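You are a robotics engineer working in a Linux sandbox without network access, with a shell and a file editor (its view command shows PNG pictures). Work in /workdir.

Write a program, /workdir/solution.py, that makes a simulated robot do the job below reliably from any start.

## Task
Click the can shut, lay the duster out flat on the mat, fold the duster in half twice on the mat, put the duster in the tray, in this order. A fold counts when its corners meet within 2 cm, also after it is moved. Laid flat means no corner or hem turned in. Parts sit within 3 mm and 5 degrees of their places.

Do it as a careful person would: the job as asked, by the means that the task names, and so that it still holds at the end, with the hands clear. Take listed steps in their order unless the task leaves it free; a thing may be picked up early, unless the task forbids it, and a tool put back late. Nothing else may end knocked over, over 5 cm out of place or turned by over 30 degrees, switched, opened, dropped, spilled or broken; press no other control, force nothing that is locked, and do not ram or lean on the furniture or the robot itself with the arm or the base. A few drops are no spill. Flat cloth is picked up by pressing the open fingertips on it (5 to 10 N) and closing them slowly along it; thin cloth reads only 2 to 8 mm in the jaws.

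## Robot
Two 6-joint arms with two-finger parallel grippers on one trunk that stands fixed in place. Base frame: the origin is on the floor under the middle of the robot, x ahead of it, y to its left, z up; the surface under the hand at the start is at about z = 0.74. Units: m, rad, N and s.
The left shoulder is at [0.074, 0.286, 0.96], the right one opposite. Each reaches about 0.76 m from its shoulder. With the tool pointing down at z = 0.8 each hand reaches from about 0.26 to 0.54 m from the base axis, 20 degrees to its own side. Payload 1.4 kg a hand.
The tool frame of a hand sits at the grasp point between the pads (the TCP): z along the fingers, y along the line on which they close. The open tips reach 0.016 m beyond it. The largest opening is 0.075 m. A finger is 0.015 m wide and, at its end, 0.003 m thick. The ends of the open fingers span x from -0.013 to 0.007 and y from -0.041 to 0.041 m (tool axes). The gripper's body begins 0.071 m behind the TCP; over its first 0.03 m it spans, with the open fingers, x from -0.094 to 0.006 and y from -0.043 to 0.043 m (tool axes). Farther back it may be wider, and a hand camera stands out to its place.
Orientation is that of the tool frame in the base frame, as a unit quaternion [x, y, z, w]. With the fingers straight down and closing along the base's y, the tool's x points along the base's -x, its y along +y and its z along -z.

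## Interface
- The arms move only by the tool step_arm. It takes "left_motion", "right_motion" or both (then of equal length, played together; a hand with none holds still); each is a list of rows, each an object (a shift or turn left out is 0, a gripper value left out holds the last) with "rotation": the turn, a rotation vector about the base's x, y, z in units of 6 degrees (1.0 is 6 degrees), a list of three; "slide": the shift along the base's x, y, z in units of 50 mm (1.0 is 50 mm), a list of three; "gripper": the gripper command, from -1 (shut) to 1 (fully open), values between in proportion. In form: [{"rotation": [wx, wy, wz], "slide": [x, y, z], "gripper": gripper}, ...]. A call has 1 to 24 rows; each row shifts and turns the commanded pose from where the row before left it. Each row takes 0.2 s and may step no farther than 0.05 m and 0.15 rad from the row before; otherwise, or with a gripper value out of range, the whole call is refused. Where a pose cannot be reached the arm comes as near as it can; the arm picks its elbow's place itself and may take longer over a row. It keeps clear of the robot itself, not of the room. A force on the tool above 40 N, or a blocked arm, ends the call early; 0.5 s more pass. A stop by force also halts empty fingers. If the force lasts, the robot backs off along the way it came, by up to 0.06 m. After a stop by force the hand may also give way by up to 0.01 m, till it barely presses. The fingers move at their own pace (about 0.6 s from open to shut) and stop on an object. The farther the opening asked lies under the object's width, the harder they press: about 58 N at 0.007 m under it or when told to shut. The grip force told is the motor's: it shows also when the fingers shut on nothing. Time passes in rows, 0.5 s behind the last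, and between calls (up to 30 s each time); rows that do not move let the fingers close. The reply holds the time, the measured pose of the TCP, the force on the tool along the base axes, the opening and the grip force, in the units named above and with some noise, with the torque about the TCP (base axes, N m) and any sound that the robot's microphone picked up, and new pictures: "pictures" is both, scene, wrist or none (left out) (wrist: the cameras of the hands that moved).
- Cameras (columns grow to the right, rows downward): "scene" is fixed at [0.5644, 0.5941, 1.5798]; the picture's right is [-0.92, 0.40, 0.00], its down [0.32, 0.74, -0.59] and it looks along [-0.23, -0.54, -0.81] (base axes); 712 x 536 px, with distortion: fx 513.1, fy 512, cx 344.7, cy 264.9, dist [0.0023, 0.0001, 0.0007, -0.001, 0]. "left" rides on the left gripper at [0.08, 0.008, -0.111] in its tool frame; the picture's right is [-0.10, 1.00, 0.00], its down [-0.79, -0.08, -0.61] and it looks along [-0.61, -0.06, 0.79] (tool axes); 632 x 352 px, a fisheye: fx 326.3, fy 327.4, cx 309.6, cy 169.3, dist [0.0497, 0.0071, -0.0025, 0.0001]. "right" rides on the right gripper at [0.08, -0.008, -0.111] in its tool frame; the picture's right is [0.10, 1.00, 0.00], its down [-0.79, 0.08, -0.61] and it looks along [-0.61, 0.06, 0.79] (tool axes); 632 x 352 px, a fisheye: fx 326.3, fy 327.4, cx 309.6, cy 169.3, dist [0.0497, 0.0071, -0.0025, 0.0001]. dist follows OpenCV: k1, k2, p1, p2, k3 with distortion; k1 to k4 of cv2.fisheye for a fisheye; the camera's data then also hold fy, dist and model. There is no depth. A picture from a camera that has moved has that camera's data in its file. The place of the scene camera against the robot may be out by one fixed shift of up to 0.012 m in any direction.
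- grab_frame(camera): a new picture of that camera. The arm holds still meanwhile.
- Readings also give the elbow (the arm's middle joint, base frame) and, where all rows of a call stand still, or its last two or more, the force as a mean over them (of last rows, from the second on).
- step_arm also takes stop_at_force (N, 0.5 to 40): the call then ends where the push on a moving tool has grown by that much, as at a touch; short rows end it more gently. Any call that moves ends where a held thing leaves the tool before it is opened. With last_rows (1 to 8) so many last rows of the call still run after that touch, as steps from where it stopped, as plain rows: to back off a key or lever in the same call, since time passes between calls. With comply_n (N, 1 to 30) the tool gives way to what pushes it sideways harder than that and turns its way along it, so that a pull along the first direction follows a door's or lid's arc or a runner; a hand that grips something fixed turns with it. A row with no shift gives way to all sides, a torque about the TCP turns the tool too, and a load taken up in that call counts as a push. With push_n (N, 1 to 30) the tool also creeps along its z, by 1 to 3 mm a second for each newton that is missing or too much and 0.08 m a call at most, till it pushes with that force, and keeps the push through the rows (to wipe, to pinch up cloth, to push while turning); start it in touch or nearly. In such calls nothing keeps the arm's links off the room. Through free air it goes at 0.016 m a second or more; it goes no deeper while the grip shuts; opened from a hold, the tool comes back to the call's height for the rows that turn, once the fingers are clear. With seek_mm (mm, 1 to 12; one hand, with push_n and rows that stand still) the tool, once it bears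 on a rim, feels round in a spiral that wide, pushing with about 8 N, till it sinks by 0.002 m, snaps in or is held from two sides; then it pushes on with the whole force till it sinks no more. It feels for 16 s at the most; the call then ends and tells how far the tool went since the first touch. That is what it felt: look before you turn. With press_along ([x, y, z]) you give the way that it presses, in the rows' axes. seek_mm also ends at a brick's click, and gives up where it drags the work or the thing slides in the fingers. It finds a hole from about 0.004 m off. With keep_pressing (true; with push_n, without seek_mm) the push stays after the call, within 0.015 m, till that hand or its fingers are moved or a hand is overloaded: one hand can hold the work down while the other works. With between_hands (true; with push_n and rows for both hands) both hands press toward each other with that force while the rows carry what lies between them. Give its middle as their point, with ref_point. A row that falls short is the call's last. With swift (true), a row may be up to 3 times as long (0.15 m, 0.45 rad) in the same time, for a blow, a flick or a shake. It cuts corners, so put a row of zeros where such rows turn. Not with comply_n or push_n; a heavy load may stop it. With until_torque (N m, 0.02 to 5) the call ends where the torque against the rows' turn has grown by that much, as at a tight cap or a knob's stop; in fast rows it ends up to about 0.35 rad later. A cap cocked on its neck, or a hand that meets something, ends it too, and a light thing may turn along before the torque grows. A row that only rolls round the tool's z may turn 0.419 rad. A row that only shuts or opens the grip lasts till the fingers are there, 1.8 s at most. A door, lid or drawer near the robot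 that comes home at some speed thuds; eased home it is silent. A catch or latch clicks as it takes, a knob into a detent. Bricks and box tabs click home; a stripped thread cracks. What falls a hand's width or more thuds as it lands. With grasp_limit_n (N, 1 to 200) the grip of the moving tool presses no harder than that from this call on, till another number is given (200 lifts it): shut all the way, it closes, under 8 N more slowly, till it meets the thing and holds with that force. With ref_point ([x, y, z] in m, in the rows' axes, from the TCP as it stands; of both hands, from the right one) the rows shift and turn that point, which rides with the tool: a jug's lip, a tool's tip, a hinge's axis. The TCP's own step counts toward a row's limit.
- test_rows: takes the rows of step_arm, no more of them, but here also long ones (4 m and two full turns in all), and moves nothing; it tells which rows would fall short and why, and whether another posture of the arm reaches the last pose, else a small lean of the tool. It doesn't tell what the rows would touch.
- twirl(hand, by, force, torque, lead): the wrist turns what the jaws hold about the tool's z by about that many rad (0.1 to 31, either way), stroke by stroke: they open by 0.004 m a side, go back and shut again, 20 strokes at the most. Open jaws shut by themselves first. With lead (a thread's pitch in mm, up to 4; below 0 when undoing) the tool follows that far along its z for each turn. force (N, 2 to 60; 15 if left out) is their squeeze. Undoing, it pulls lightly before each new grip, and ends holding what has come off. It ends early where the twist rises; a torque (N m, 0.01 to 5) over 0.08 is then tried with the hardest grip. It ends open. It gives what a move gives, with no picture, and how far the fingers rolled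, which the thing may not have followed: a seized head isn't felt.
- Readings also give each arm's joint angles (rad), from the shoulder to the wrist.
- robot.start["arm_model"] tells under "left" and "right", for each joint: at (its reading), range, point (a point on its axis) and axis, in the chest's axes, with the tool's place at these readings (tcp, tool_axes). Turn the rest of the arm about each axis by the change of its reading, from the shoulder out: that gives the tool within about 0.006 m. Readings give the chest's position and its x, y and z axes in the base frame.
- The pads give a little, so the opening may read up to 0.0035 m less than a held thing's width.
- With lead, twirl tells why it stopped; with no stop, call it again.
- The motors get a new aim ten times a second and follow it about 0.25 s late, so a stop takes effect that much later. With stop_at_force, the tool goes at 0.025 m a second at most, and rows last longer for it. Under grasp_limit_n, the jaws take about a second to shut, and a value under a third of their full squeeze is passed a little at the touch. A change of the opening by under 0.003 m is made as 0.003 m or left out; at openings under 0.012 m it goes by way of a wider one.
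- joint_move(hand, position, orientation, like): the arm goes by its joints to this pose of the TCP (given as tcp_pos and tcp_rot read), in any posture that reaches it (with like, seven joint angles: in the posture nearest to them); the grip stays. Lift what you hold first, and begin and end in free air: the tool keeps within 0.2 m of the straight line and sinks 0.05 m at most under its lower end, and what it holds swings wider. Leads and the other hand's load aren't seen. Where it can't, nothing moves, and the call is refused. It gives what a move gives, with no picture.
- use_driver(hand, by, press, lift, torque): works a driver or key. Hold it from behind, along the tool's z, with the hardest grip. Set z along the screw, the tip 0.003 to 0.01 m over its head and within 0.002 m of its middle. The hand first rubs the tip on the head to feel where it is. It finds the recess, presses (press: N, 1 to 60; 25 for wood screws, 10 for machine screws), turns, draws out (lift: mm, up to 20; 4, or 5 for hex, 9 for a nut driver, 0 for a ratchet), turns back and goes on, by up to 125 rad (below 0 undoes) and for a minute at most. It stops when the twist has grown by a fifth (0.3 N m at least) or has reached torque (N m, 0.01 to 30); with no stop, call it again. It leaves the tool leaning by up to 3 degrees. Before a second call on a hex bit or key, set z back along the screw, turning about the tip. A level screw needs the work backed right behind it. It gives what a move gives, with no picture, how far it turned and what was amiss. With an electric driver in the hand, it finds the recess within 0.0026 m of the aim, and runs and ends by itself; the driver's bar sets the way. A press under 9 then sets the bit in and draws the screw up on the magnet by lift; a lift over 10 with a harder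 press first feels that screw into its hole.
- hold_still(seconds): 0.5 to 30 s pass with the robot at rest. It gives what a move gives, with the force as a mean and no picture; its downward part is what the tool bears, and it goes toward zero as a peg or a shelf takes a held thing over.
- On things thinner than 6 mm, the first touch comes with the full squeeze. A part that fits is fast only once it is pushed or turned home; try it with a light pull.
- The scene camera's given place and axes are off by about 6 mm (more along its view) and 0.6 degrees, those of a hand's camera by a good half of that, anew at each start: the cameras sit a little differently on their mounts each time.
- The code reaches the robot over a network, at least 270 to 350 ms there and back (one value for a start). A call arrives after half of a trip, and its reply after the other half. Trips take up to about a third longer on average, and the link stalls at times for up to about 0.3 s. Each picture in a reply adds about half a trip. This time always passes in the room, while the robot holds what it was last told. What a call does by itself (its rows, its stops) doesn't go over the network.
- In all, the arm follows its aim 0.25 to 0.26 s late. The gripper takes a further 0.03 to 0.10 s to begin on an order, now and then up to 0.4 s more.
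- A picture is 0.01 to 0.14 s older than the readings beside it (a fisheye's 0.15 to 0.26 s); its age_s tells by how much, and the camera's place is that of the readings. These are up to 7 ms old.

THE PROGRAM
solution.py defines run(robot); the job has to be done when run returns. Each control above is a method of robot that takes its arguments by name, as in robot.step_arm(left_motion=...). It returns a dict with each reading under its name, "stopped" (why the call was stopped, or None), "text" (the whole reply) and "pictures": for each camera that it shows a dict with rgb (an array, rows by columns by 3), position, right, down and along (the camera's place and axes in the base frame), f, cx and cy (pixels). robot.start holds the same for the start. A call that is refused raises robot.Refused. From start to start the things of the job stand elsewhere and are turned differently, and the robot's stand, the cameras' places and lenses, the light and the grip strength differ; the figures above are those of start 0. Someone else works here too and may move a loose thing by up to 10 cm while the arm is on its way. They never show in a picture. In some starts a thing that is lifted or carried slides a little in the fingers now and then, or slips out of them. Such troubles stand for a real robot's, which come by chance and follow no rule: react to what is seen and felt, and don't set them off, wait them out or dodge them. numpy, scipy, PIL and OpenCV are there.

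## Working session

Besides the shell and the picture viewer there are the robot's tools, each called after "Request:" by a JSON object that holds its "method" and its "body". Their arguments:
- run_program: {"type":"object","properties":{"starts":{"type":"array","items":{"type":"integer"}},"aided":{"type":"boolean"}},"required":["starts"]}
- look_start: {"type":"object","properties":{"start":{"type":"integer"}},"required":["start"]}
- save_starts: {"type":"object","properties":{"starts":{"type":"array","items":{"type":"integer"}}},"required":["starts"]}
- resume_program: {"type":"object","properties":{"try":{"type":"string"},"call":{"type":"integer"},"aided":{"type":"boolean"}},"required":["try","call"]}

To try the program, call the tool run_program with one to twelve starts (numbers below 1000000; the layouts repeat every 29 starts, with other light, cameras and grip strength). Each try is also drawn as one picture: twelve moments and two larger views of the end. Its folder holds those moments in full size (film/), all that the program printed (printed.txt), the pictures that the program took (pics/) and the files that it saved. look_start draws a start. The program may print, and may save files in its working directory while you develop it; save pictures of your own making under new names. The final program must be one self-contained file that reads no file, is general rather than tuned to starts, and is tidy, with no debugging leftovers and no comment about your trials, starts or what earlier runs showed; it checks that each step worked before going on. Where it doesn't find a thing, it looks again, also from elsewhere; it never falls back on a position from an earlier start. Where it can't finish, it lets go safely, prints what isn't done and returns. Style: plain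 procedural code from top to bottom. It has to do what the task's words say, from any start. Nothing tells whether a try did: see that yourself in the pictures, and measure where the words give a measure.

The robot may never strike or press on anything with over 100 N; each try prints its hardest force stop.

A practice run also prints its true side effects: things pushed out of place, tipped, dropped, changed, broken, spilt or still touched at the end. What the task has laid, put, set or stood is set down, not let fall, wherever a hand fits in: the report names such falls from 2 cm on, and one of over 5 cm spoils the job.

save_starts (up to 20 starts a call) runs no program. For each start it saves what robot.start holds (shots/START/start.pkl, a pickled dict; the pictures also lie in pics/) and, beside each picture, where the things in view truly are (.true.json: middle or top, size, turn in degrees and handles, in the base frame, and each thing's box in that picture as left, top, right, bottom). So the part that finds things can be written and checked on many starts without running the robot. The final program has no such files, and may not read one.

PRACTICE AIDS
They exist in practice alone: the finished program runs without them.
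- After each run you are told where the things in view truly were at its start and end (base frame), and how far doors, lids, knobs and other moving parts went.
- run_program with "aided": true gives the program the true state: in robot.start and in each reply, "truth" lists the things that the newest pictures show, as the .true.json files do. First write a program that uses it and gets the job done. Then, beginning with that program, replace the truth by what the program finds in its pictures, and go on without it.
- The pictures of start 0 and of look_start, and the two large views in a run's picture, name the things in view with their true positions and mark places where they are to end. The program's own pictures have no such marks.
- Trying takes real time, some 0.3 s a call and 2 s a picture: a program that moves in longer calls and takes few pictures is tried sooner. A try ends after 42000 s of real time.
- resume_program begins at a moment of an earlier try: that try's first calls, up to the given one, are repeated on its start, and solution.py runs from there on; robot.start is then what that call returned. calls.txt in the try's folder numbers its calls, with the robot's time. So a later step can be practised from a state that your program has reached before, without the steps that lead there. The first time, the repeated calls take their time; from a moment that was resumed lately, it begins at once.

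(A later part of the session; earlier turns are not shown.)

View /workdir/tmp/a.png

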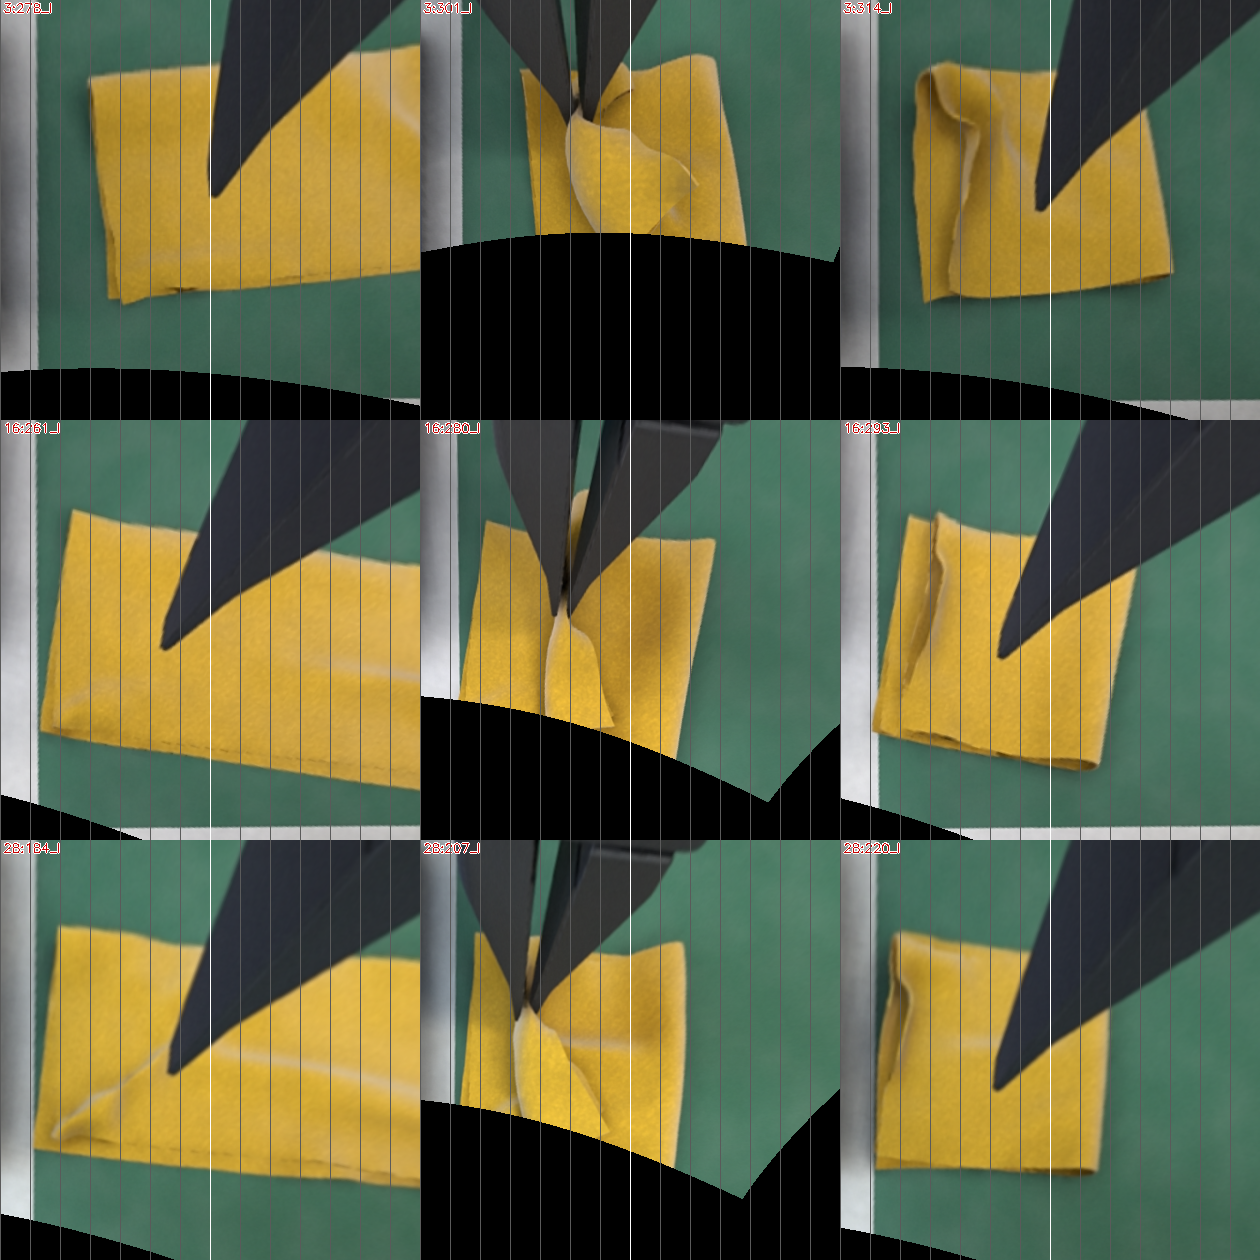

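```bash
cd /workdir/dev; ls; wc -l *.py; cat m.sh n.sh; cat core.py
```

```text
b2.py
base.py
callat.sh
can.py
cloth.py
cloth_old.py
core.py
crop.py
dbg.py
e1.py
e10.py
e11.py
e12.py
e13.py
e14.py
e15.py
e16.py
e17.py
e18.py
e19.py
e2.py
e20.py
e21.py
e22.py
e23.py
e24.py
e25.py
e26.py
e27.py
e28.py
e29.py
e3.py
e30.py
e31.py
e32.py
e33.py
e34.py
e4.py
e5.py
e6.py
e7.py
e8.py
e9.py
ed.py
flats.py
fold.py
fold_mid.py
fold_old.py
fold_two.py
hangs.py
high.py
laid.py
last.py
m.sh
mk.sh
n.sh
off.py
old
ov.py
pick.py
see.py
sh.py
sheet.py
t1.py
t10.py
t2.py
t3.py
t4.py
t5.py
t6.py
t7.py
t8.py
t9.py
things.py
tops.py
tray.py
v.py
vis0.py
x.py
    23 b2.py
   124 base.py
   115 can.py
   322 cloth.py
   161 cloth_old.py
   569 core.py
    10 crop.py
    64 dbg.py
    20 e1.py
    13 e10.py
    40 e11.py
    29 e12.py
    39 e13.py
    48 e14.py
     8 e15.py
    13 e16.py
     4 e17.py
    15 e18.py
    31 e19.py
    19 e2.py
     8 e20.py
    17 e21.py
    12 e22.py
    33 e23.py
    10 e24.py
     5 e25.py
    20 e26.py
    10 e27.py
     8 e28.py
     8 e29.py
    27 e3.py
     7 e30.py
    16 e31.py
    21 e32.py
    15 e33.py
    41 e34.py
    16 e4.py
    21 e5.py
    21 e6.py
    10 e7.py
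    28 e8.py
    14 e9.py
    11 ed.py
    16 flats.py
   169 fold.py
   172 fold_mid.py
   131 fold_old.py
   171 fold_two.py
    10 hangs.py
     9 high.py
    23 laid.py
    11 last.py
    51 off.py
     4 ov.py
    14 pick.py
   111 see.py
    12 sh.py
    17 sheet.py
     7 t1.py
    10 t10.py
     8 t2.py
     5 t3.py
    18 t4.py
     9 t5.py
     8 t6.py
    12 t7.py
     9 t8.py
    16 t9.py
   110 things.py
     9 tops.py
    67 tray.py
     1 v.py
    51 vis0.py
     4 x.py
  3311 total
#!/bin/bash
cd /workdir/dev; ./mk.sh core.py things.py can.py tray.py see.py cloth.py fold.py dbg.py "$@"
#!/bin/bash
# n.sh RUN include-regex [starts]
r=$1; p=$2; shift; shift
for d in $( [ $# -gt 0 ] && for s in "$@"; do echo /workdir/runs/${r}_start$s; done || ls -dv /workdir/runs/${r}_*); do echo "--- ${d##*start}"; grep -E "$p" $d/notes.txt | sed -e 's/array//g; s/np.float64//g; s/, / /g; s/  */ /g; s/\[ /[/g; s/[()]//g' | tr '\n' '|'; echo; done
import cv2
import numpy as np
from scipy.optimize import least_squares
from scipy.spatial.transform import Rotation

HANDS = ("left", "right")
SIDE = {"left": 1.0, "right": -1.0}
OTHER = {"left": "right", "right": "left"}
UP = np.array([0.0, 0.0, 1.0])
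TABLE = 0.74
OPEN = 0.075
DOWN_TOOL = np.diag([-1.0, 1.0, -1.0])
TIP = np.array([0.003, 0.0, 0.016])
ERROR_TERMS = 24

S = {}


# ---------------------------------------------------------------- geometry

def unit(v):
    v = np.asarray(v, float)
    return v / (np.linalg.norm(v) + 1e-12)


def length(v):
    return float(np.linalg.norm(v))


def rot(v):
    return cv2.Rodrigues(np.asarray(v, float))[0]


def rotvec(R):
    return Rotation.from_matrix(R).as_rotvec()


def heading(v):
    return float(np.degrees(np.arctan2(v[1], v[0])))


def direction(degrees):
    return np.array([np.cos(np.radians(degrees)), np.sin(np.radians(degrees))])


def wrap(degrees, period=360.0):
    return (degrees + period / 2) % period - period / 2


def above(xy, level):
    return np.array([xy[0], xy[1], TABLE + level])


# ---------------------------------------------------------------- arm model

def tool(yaw, pitch=0.0):
    """Fingers down, turned by yaw and leaning forward by pitch (degrees)."""
    return rot([0, 0, np.radians(yaw)]) @ rot([0, -np.radians(pitch), 0]) @ DOWN_TOOL


def shoulder(hand):
    return np.array([0.06, 0.3 * SIDE[hand], 0.96])


def arm_chain(hand, p, R):
    """Joint points and axes for a TCP pose, and how far it is from the arm's limits."""
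    upper, fore = 0.264, 0.2523
    wrist = p - 0.044 * R[:, 0] - 0.1663 * R[:, 2]
    w = wrist - shoulder(hand)
    Z = rot([0, 0, np.arctan2(w[1], w[0])])
    M = Z.T @ R @ DOWN_TOOL
    pitch, side, roll = np.arctan2(M[0, 2], M[2, 2]), -np.arcsin(np.clip(M[1, 2], -1, 1)), np.arctan2(M[1, 0], M[1, 1])
    x, z = np.hypot(w[0], w[1]) - 0.02 + 0.074 * np.sin(pitch), w[2] + 0.074 * np.cos(pitch)
    span = np.hypot(x, z)
    bend = np.arccos(np.clip((span ** 2 - upper ** 2 - fore ** 2) / (2 * upper * fore), -1, 1))
    lift = np.arctan2(x, z) - np.arctan2(fore * np.sin(bend), upper + fore * np.cos(bend))
    elbow = bend + 0.2402
    room = min((upper + fore - span) * 8, 3.054 - elbow, 1.536 - abs(pitch + np.pi - lift - elbow),
               1.536 - abs(side), 2.059 - abs(roll), lift + 1.2)
    P = Z @ rot([0, pitch, 0])
    top = shoulder(hand) + 0.02 * Z[:, 0]
    points = [shoulder(hand), top, top + upper * Z @ [np.sin(lift), 0, np.cos(lift)], wrist + 0.074 * P[:, 2], wrist, wrist]
    return np.array(points), np.array([UP, Z[:, 1], Z[:, 1], Z[:, 1], P[:, 0], R[:, 2]]), room


def error_basis(hand, p, R):
    """Turn and shift of the tool for each kind of error: joint zeros, mounts, sag and link lengths."""
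    points, axes, _ = arm_chain(hand, p, R)
    joint = np.c_[axes, np.cross(axes, p - points)]
    load = np.sum(axes * np.cross(p - 0.04 * R[:, 0] - 0.13 * R[:, 2] - points, -UP), axis=1)
    eye, none = np.eye(3), np.zeros((3, 3))
    links = np.diff(points[1:5], axis=0)
    return np.vstack([0.03 * joint,
                      0.012 * np.c_[eye, np.cross(eye, p - points[0])][:2], 0.007 * np.c_[none, eye],
                      0.008 * np.c_[R.T, none], 0.005 * np.c_[none, R.T],
                      0.1 * (joint * load[:, None])[1:5],
                      0.003 * np.c_[none, links / np.linalg.norm(links, axis=1, keepdims=True)]]).T


def read_pose(hand, reply=None):
    reply = reply or S["reply"]
    return np.array(reply[hand + "_tcp_pos"], float), Rotation.from_quat(reply[hand + "_tcp_rot"]).as_matrix()


def to_true(hand, p, R):
    """Where the fingertips truly are when the arm reads this pose."""
    e = error_basis(hand, p, R) @ S["error"][hand]
    R = rot(e[:3]) @ R
    return p + e[3:] + R @ (TIP + S["tip"][hand]), R


def to_read(hand, tip, R):
    p, Q = tip - R @ TIP, R
    for _ in range(3):
        e = error_basis(hand, p, Q) @ S["error"][hand]
        p, Q = tip - e[3:] - R @ (TIP + S["tip"][hand]), rot(-e[:3]) @ R
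    return p, Q


def pose(hand):
    return to_true(hand, *read_pose(hand))


def aim(hand):
    return to_true(hand, *S["aim"][hand])


def hand_points(tip, R, width):
    """Points on the fingers, the gripper's body and, last, the camera."""
    fingers = [(x, side * (width / 2 + 0.003 + 0.27 * s), -s) for s in (0, 0.015, 0.03, 0.05, 0.07) for side in (-1, 1)
               for x in (0.004, -0.006 - 0.45 * s, -0.016 - 0.9 * s)]
    body = [(x, y, -s) for x in (0.005, -0.045, -0.097) for y in (-0.05, 0, 0.05) for s in (0.087, 0.13, 0.18)]
    return tip + np.array(fingers + body + [(0.04, 0, -0.135), (0.08, 0, -0.121)]) @ R.T


def clearance(points, posts):
    """The least distance from points to upright posts given by their tops."""
    d = points[:, None] - posts[None]
    d[..., 2] = np.maximum(d[..., 2], 0)
    return float(np.sqrt((d ** 2).sum(2).min())) if len(posts) else 1.0


def margin(hand, tip, R):
    """How easily a pose is reached: below 0 not at all, from 0.2 on freely. The robot's own beam and post count."""
    p, Q = to_read(hand, np.asarray(tip, float), R)
    points = hand_points(p + Q @ TIP, Q, OPEN)
    beam = np.maximum(points[:, 0] - 0.172, points[:, 2] - 0.86).min()
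    post = length((points[-1] - shoulder(hand))[:2]) - 0.095
    return min(arm_chain(hand, p, Q)[2], 16 * beam, 16 * post)


def easiest(hand, tip, turns):
    """The first of these turns that the arm reaches with ease, or else the best."""
    tip, best = np.asarray(tip, float), None
    for R in turns:
        room = min(margin(hand, tip, R), 0.2)
        if best is None or room > best[0]:
            best = room, R
        if room >= 0.2:
            break
    return tip, best[1]


def posed(hand, tip, yaw, lean=0.0, most=35.0):
    """A pose at this point with both fingertips level, leaning as nearly as it can by lean."""
    return easiest(hand, tip, (tool(yaw, pitch) for pitch in sorted(np.arange(-20, most + 0.1, 2.5), key=lambda pitch: abs(pitch - lean))))


def reaching(hand, tip, R):
    """A pose at this point, turned like R but leaning away from the shoulder as far as the arm needs."""
    outward = heading(tip - shoulder(hand))
    return easiest(hand, tip, (tool(outward, tilt) @ tool(outward).T @ R for tilt in np.arange(0, 70, 2.5)))


# ---------------------------------------------------------------- motion

def line(hand, start, goal, step=0.03, rows=None):
    """Poses along a straight way; the wrist rolls the way round that it can."""
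    (p0, R0), (p1, R1) = start, goal
    y0, y1 = (heading(p - shoulder(hand)) + wrap(heading(R[:, 1]) - 90 - heading(p - shoulder(hand))) for p, R in (start, goal))
    L0, L1 = tool(y0).T @ R0, tool(y1).T @ R1
    lean = rotvec(L1 @ L0.T)
    rows = rows or max(1, int(np.ceil(max(length(p1 - p0) / step, np.hypot(length(lean), np.radians(y1 - y0)) / 0.13))))
    return [(p0 + (p1 - p0) * t, tool(y0 + (y1 - y0) * t) @ rot(lean * t) @ L0) for t in np.arange(1, rows + 1) / rows]


def play(paths, widths=None, **options):
    """Send true fingertip poses, one a row (None holds still), with the openings wanted in each row."""
    widths = widths or {}
    count, pace = max(len(path) for path in paths.values()), 3 if options.get("swift") else 1
    for first in range(0, count, 24):
        motions, last = {}, min(count, first + 24)
        for hand, path in paths.items():
            rows = motions[hand + "_motion"] = []
            for k in range(first, last):
                p0, R0 = S["aim"][hand]
                p, R = to_read(hand, *path[k]) if k < len(path) and path[k] is not None else (p0, R0)
                slide, turn = p - p0, rotvec(R @ R0.T)
                slide, turn = slide * min(1, pace * 0.0495 / (length(slide) + 1e-9)), turn * min(1, pace * 0.148 / (length(turn) + 1e-9))
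                rows.append({"slide": (slide / 0.05).tolist(), "rotation": (turn / np.radians(6)).tolist()})
                if hand in widths:
                    width = np.atleast_1d(widths[hand])
                    rows[-1]["gripper"] = float(np.clip(2 * width[min(k, len(width) - 1)] / OPEN - 1, -1, 1))
                S["aim"][hand] = p0 + slide, rot(turn) @ R0
        extra = {k: v for k, v in options.items() if k != "pictures" or last == count}
        S["reply"] = S["robot"].step_arm(**motions, **extra)
        S["heard"] += str(S["reply"].get("heard") or "")
        short = [hand for hand in paths if S["reply"]["stopped"] or hand + " hand out of reach" in S["reply"]["text"]]
        for hand in short:
            S["aim"][hand] = read_pose(hand)
        if short:
            return False
        if "push_n" in options:
            for hand in paths:
                S["aim"][hand][0][2] = read_pose(hand)[0][2] - options["push_n"] / 800
    return True


def move(goals, step=0.04, widths=None, rest=0, **options):
    """Straight lines to the goals, all hands arriving together."""
    starts = {hand: aim(hand) for hand in goals}
    rows = max(len(line(hand, starts[hand], goals[hand], step)) for hand in goals)
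    return play({hand: line(hand, starts[hand], goals[hand], rows=rows) + [None] * rest for hand in goals}, widths, **options)


def shift(hands, offset, step=0.03, **options):
    return move({hand: (aim(hand)[0] + offset, aim(hand)[1]) for hand in hands}, step, **options)


def grip(hands, widths, **options):
    return play({hand: [None] * len(widths) for hand in hands}, {hand: widths for hand in hands}, **options)


def opening(hand):
    return S["reply"][hand + "_opening"]


def height(hand):
    return pose(hand)[0][2] - TABLE


def blocked(hand):
    """Whether something holds the hand up."""
    return aim(hand)[0][2] - pose(hand)[0][2] < -0.022 or S["reply"][hand + "_wrist_force"][2] > 16


def settle(places, tolerance=0.002, tries=3, loose=0.008):
    """Make up for the joints' friction till the fingertips read at these places."""
    for _ in range(tries):
        off = {hand: places[hand] - pose(hand)[0] for hand in places}
        if not tolerance < max(map(length, off.values())) < 0.035 or any(map(blocked, places)):
            break
        if not move({hand: (aim(hand)[0] + off[hand], aim(hand)[1]) for hand in places}, 0.012, rest=1):
            return False
    return max(length(places[hand] - pose(hand)[0]) for hand in places) < loose


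def lower(hand, p, R, **options):
    """Come down the last few centimetres onto a point, straight from above."""
    return (margin(hand, p, R) > 0.05 and move({hand: (p + 0.02 * UP, R)}, 0.015, rest=1, **options)
            and settle({hand: p + 0.018 * UP}, 0.003, 2, loose=0.015) and not blocked(hand)
            and shift([hand], -0.016 * UP, 0.006, rest=1) and settle({hand: p}))


def travel(goals, level=0.12, widths=None, **options):
    """Go to the goals over the top of everything on the table."""
    paths = {}
    for hand, (p, R) in goals.items():
        here = aim(hand)
        rise, over = (reaching(hand, above(q, level), Q) if q[2] < TABLE + level - 0.01 else (q, Q) for q, Q in (here, (p, R)))
        paths[hand] = line(hand, here, rise, 0.035) + line(hand, rise, over, 0.045) + line(hand, over, (p, R), 0.025) + [None] * 2
    arrived = play(paths, widths, **options)
    for hand, goal in goals.items():
        if length(pose(hand)[0] - aim(hand)[0]) > 0.012 and margin(hand, *goal) > 0.05:
            S["aim"][hand] = read_pose(hand)[0], S["aim"][hand][1]
    return arrived


def shut(hands, rows=3, **options):
    """Close the fingers; true if each hand then holds something."""
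    grip(hands, list(np.linspace(max(map(opening, hands)), 0, rows + 1)[1:]), **options)
    for _ in range(3):
        if S["reply"]["stopped"]:
            grip(hands, [0], **options)
    return holding(hands)


def holding(hands):
    return all(0.0003 < opening(hand) < 0.018 for hand in hands)


# ---------------------------------------------------------------- cameras

def lens(cam):
    return np.array([cam["f"], cam.get("fy", cam["f"])]), np.array([cam["cx"], cam["cy"]]), np.array(cam.get("dist", [0.0] * 5), float)


def rays(cam, pixels):
    """Unit rays through pixels, in the camera's own axes."""
    f, centre, dist = lens(cam)
    m = (np.asarray(pixels, float).reshape(-1, 2) - centre) / f
    if cam.get("model") == "fisheye":
        bent = angle = np.linalg.norm(m, axis=1) + 1e-9
        for _ in range(6):
            angle = bent / np.polyval(np.r_[dist[3::-1], 1], angle ** 2)
        return np.c_[m * (np.sin(angle) / bent)[:, None], np.cos(angle)]
    d = np.c_[cv2.undistortPoints(m[:, None], np.eye(3), dist)[:, 0], np.ones(len(m))] if len(m) else np.zeros((0, 3))
    return d / np.linalg.norm(d, axis=1, keepdims=True)


def pixels_of(cam, d):
    """Pixels of directions given in the camera's own axes."""
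    f, centre, dist = lens(cam)
    if cam.get("model") == "fisheye":
        r = np.hypot(d[:, 0], d[:, 1]) + 1e-12
        angle = np.minimum(np.arctan2(r, d[:, 2]), 1.6)
        return d[:, :2] * (angle * np.polyval(np.r_[dist[3::-1], 1], angle ** 2) / r)[:, None] * f + centre
    x, y = np.clip(d[:, :2] / np.maximum(d[:, 2:], 1e-3), -2, 2).T
    r2 = x * x + y * y
    k = 1 + dist[0] * r2 + dist[1] * r2 ** 2 + dist[4] * r2 ** 3
    return np.c_[x * k + 2 * dist[2] * x * y + dist[3] * (r2 + 2 * x * x),
                 y * k + 2 * dist[3] * x * y + dist[2] * (r2 + 2 * y * y)] * f + centre


def camera_pose(view, e=None):
    """The camera's true place and axes."""
    if e is None:
        e = view["basis"] @ S["error"][view["name"]]
    E = rot(e[:3])
    return view["pivot"] + e[3:] + E @ (view["position"] - view["pivot"]), E @ view["axes"]


def project(view, points):
    place, axes = camera_pose(view)
    return pixels_of(view, (np.asarray(points, float).reshape(-1, 3) - place) @ axes)


def on_plane(view, pixels, level=0.0):
    """Where pixels lie on a level plane at this height over the table."""
    place, axes = camera_pose(view)
    d = rays(view, pixels) @ axes.T
    return place[:2] + d[:, :2] * ((TABLE + level - place[2]) / np.minimum(d[:, 2], -0.02))[:, None]


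def sample(image, pixels):
    q = np.asarray(pixels, np.float32)
    flat = q.reshape(len(q), -1, 2)
    return cv2.remap(image, flat, None, cv2.INTER_LINEAR, borderMode=cv2.BORDER_REPLICATE).reshape(q.shape[:-1] + image.shape[2:])


def make_view(name, reply, picture):
    """A picture with what is needed to place it, in white-balanced log colours."""
    view = dict(picture, name=name, position=np.array(picture["position"], float))
    u, _, vt = np.linalg.svd(np.array([picture["right"], picture["down"], picture["along"]], float).T)
    view["axes"] = u @ vt
    if name == "scene":
        view["pivot"], view["basis"] = view["position"], np.diag([0.01] * 3 + [0.01] * 3)
    else:
        view["pivot"], view["tool"] = read_pose(name, reply)
        view["basis"], view["opening"] = error_basis(name, view["pivot"], view["tool"]), reply[name + "_opening"]
    x = cv2.GaussianBlur(picture["rgb"].astype(np.float32), (0, 0), 0.8) + 4
    top = x.max(2)
    pale = (x.min(2) > 0.75 * top) & (top > np.percentile(top, 60)) & (top < 250)
    if name not in S["white"] and pale.sum() > 2000:
        S["white"][name] = np.median(x[pale], axis=0)
    white = S["white"].get(name, np.ones(3, np.float32))
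    view["log"] = np.log(x * (white.mean() / white)).astype(np.float32)
    return view


def colour(log, name):
    r, g, b = log.transpose(2, 0, 1)
    if name == "green":
        return (g - r > 0.3) & (g - b > 0.08)
    if name == "greenish":
        return (g - r > 0.08) & (g - b > 0.06)
    if name == "blue":
        return (b - r > 0.55) & (b - g > 0.35)
    return (r - b > 0.33) & (r - g > 0.03) & (r - g < 0.6) & (g - b > 0.17)


def overhead(view, centre, half, level, cell):
    """The picture spread on a level plane: the places of the cells, their colours and which of them it covers."""
    steps = np.arange(-half, half, cell)
    grid = np.stack(np.meshgrid(steps, steps, indexing="ij"), -1) + centre[:2]
    pixels = project(view, np.c_[grid.reshape(-1, 2), np.full(len(steps) ** 2, TABLE + level)]).reshape(grid.shape)
    return grid, sample(view["log"], pixels), np.all((pixels > 1) & (pixels < np.array(view["log"].shape[1::-1]) - 2), axis=-1)


def blobs(mask, smallest):
    """The connected parts of a mask, largest first."""
    count, labels, stats, _ = cv2.connectedComponentsWithStats(mask.astype(np.uint8))
    return [labels == i for i in np.argsort(-stats[1:, 4]) + 1 if stats[i, 4] >= smallest]


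def tidy(mask, size=3):
    return cv2.morphologyEx(mask.astype(np.uint8), cv2.MORPH_OPEN, np.ones((size, size), np.uint8)) > 0


def outline(mask):
    """Border pixels of a mask, and the outward direction at each."""
    contours, _ = cv2.findContours(mask.astype(np.uint8), cv2.RETR_LIST, cv2.CHAIN_APPROX_NONE)
    if not contours:
        return np.zeros((0, 2)), np.zeros((0, 2))
    p = np.vstack(contours)[:, 0]
    soft = cv2.GaussianBlur(mask.astype(np.float32), (0, 0), 2.5)
    n = -np.c_[cv2.Sobel(soft, -1, 1, 0)[p[:, 1], p[:, 0]], cv2.Sobel(soft, -1, 0, 1)[p[:, 1], p[:, 0]]]
    inside = (p.min(1) > 5) & (p[:, 0] < mask.shape[1] - 6) & (p[:, 1] < mask.shape[0] - 6)
    return p[inside].astype(float), (n / (np.linalg.norm(n, axis=1, keepdims=True) + 1e-9))[inside]


def table_border(view, mask):
    """Exact pixels of a dark mask's border where the pale table lies behind it."""
    p, n = outline(mask)
    if not len(p):
        return p
    t = np.arange(-3, 5.1, 0.5)
    r, g, b = sample(view["log"], p[:, None] + n[:, None] * t[:, None]).transpose(2, 0, 1)
    good = (np.abs(r - g)[:, -1] < 0.1) & (np.abs(b - g)[:, -1] < 0.12) & (r[:, -1] - r[:, 0] > 0.7)
    v = np.exp(r)
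    share = np.clip((v[:, -1:] - v) / (v[:, -1:] - v[:, :1] + 1e-6), 0, 1)
    return (p + n * (t[0] - 0.25 + 0.5 * share.sum(1))[:, None])[good]


# ---------------------------------------------------------------- calibration on the mat's edges

def mat_corners(mat=None):
    x, y, turn, a, b = S["mat"] if mat is None else mat
    return np.array([[a, b], [-a, b], [-a, -b], [a, -b]]) @ rot([0, 0, turn])[:2, :2].T + [x, y]


def mat_pixels(view):
    parts = blobs(tidy(colour(view["log"], "green"), 5), 600)
    if not parts:
        return np.zeros((0, 2))
    return table_border(view, np.any([m for m in parts if m.sum() > 0.2 * parts[0].sum()], axis=0))


def edge_misfit(view, x, sides=None):
    """Pixel distances from the seen mat edge to the model; x is the camera's error, then the mat."""
    place, axes = camera_pose(view, x[:6])
    d = view["edge"] @ axes.T
    a = np.c_[mat_corners(x[6:]), np.full(4, TABLE)] - place
    b = np.roll(a, -1, axis=0)
    n = np.cross(a, b)
    n /= np.linalg.norm(n, axis=1, keepdims=True)
    off = d @ n.T
    if sides is None:
        a, b = (v / np.linalg.norm(v, axis=1, keepdims=True) for v in (a, b))
        beyond = np.maximum(0, np.maximum(-d @ np.cross(n, a).T, -d @ np.cross(b, n).T))
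        sides = np.argmin(np.hypot(off, beyond), axis=1)
    return off[np.arange(len(d)), sides] * view["f"], sides


def calibrate(scales=(3.0, 1.5)):
    """Fit the mat, the scene camera and both arms' errors to all mat edges seen so far."""
    spans = {"scene": slice(5, 11), "left": slice(11, 11 + ERROR_TERMS), "right": slice(11 + ERROR_TERMS, None)}
    for scale in scales:
        x = np.r_[S["mat"], S["error"]["scene"], S["error"]["left"], S["error"]["right"]]
        prior = np.r_[np.full(5, 1 / 0.03 ** 2), np.ones(len(x) - 5)]
        H, g = np.diag(prior), prior * (x - np.r_[S["mat_seen"], np.zeros(len(x) - 5)])
        for view in S["edges"]:
            local = np.r_[view["basis"] @ S["error"][view["name"]], S["mat"]]
            r, sides = edge_misfit(view, local)
            J = np.array([edge_misfit(view, local + 1e-5 * e, sides)[0] - r for e in np.eye(11)]).T / 1e-5
            A = np.zeros((len(r), len(x)))
            A[:, :5], A[:, spans[view["name"]]] = J[:, 6:], J[:, :6] @ view["basis"]
            w = (2.0 if view["name"] == "scene" else 0.25) / (1 + (r / scale) ** 2)
            H, g = H + A.T @ (A * w[:, None]), g + A.T @ (w * r)
        x -= np.linalg.solve(H, g)
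        S["mat"] = x[:5]
        S["error"] = {name: x[span] for name, span in spans.items()}


def remember_edges(view):
    edge = mat_pixels(view)
    if len(edge) >= 40:
        edge = edge[np.linspace(0, len(edge) - 1, 200 if view["name"] == "scene" else 48).astype(int)]
        S["edges"].append(dict({k: view[k] for k in ("name", "position", "axes", "pivot", "basis", "f")}, edge=rays(view, edge)))


def views(learn=True):
    """The pictures of the last reply; the mat's edges in them refine the calibration."""
    found = {name: make_view(name, S["reply"], picture) for name, picture in S["reply"].get("pictures", {}).items()}
    if learn:
        for name in HANDS:
            if name in found:
                remember_edges(found[name])
        calibrate()
    return found


def look(name="scene"):
    return make_view(name, S["reply"], S["robot"].grab_frame(camera=name)["pictures"][name])


def find_fingertips(hand, shots):
    """How far the fingertips lie from where the hand's camera expects them."""
    view = shots[0]
    bright = np.max([2.5 * np.exp(v["log"].max(2)) - 1.5 * np.exp(v["log"].min(2)) for v in shots], axis=0)

    def expected(offset):
        tips = view["pivot"] + (offset + [[0.0065, -0.0388, 0.0135], [0.0065, 0.0388, 0.0135]]) @ view["tool"].T
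        return pixels_of(view, (tips - view["position"]) @ view["axes"])

    seen = []
    for u, v in np.round(expected(np.zeros(3))).astype(int):
        patch = cv2.resize(bright[v - 30:v + 45, u - 30:u + 30], None, fx=4, fy=4, interpolation=cv2.INTER_LINEAR)
        dark = blobs(patch < 0.6 * np.percentile(patch, 5) + 0.4 * np.percentile(patch, 50), 1000)
        if not dark or dark[0][0].any():
            return np.zeros(3)
        rows, columns = np.nonzero(dark[0])
        seen.append([u - 30.4 + columns[rows < rows.min() + 8].mean() / 4, v - 30.4 + rows.min() / 4])
    fit = least_squares(lambda d: np.r_[(expected(d) - seen).ravel(), d / 0.008], np.zeros(3))
    return fit.x if length(fit.x) < 0.015 else np.zeros(3)


def begin(robot):
    S.clear()
    S.update(robot=robot, reply=robot.start, edges=[], white={}, heard="", bite={}, tip={hand: np.zeros(3) for hand in HANDS},
             error={"scene": np.zeros(6), "left": np.zeros(ERROR_TERMS), "right": np.zeros(ERROR_TERMS)})
    S["aim"] = {hand: read_pose(hand) for hand in HANDS}


def find_mat(view):
    if len(mat_pixels(view)) < 200:
        return False
    points = on_plane(view, outline(blobs(tidy(colour(view["log"], "green"), 7), 1)[0])[0])
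    centre, size, turn = cv2.minAreaRect(points.astype(np.float32))
    if abs(wrap(turn, 180)) > 45:
        size = size[::-1]
    S["mat"] = S["mat_seen"] = np.r_[centre, np.radians(wrap(turn, 90)), np.array(size) / 2]
    remember_edges(view)
    calibrate((30, 10, 3))
    return True


def parked(hand):
    return np.array([0.22, 0.41 * SIDE[hand], 0.97]), tool(20 * SIDE[hand])


def park(hands=HANDS):
    """Bring the open hands out of the scene camera's way; an arm that is stuck draws back a little first."""
    for _ in range(3):
        if travel({hand: parked(hand) for hand in hands}, widths={hand: OPEN for hand in hands}):
            break
        for hand in hands:
            p, R = pose(hand)
            move({hand: reaching(hand, p + 0.04 * unit(above(shoulder(hand) + [0.25, 0, 0], 0.25) - p), R)})


def survey():
    """Find the mat, then view it with both hands to learn where the arms truly are."""
    park()
    if not find_mat(look()):
        return False
    x, y = S["mat"][:2]
    shots = {hand: [] for hand in HANDS}
    plan = [((-0.20, 0.20, 0.22), 35, 0), ((-0.02, 0.20, 0.13), 75, 10), ((-0.17, 0.13, 0.11), 5, 15), ((-0.10, 0.17, 0.20), 45, 25)]
    for (dx, dy, level), yaw, pitch in plan:
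        move({hand: posed(hand, above((max(x + dx, 0.23), y + dy * SIDE[hand]), level), -yaw * SIDE[hand], pitch) for hand in HANDS},
             0.048, rest=2, pictures="wrist")
        for hand, view in views(False).items():
            shots[hand].append(view)
            remember_edges(view)
    calibrate((40, 20, 10, 5, 3, 1.5, 1.5))
    for hand in HANDS:
        S["tip"][hand] = find_fingertips(hand, shots[hand])
    return True
```

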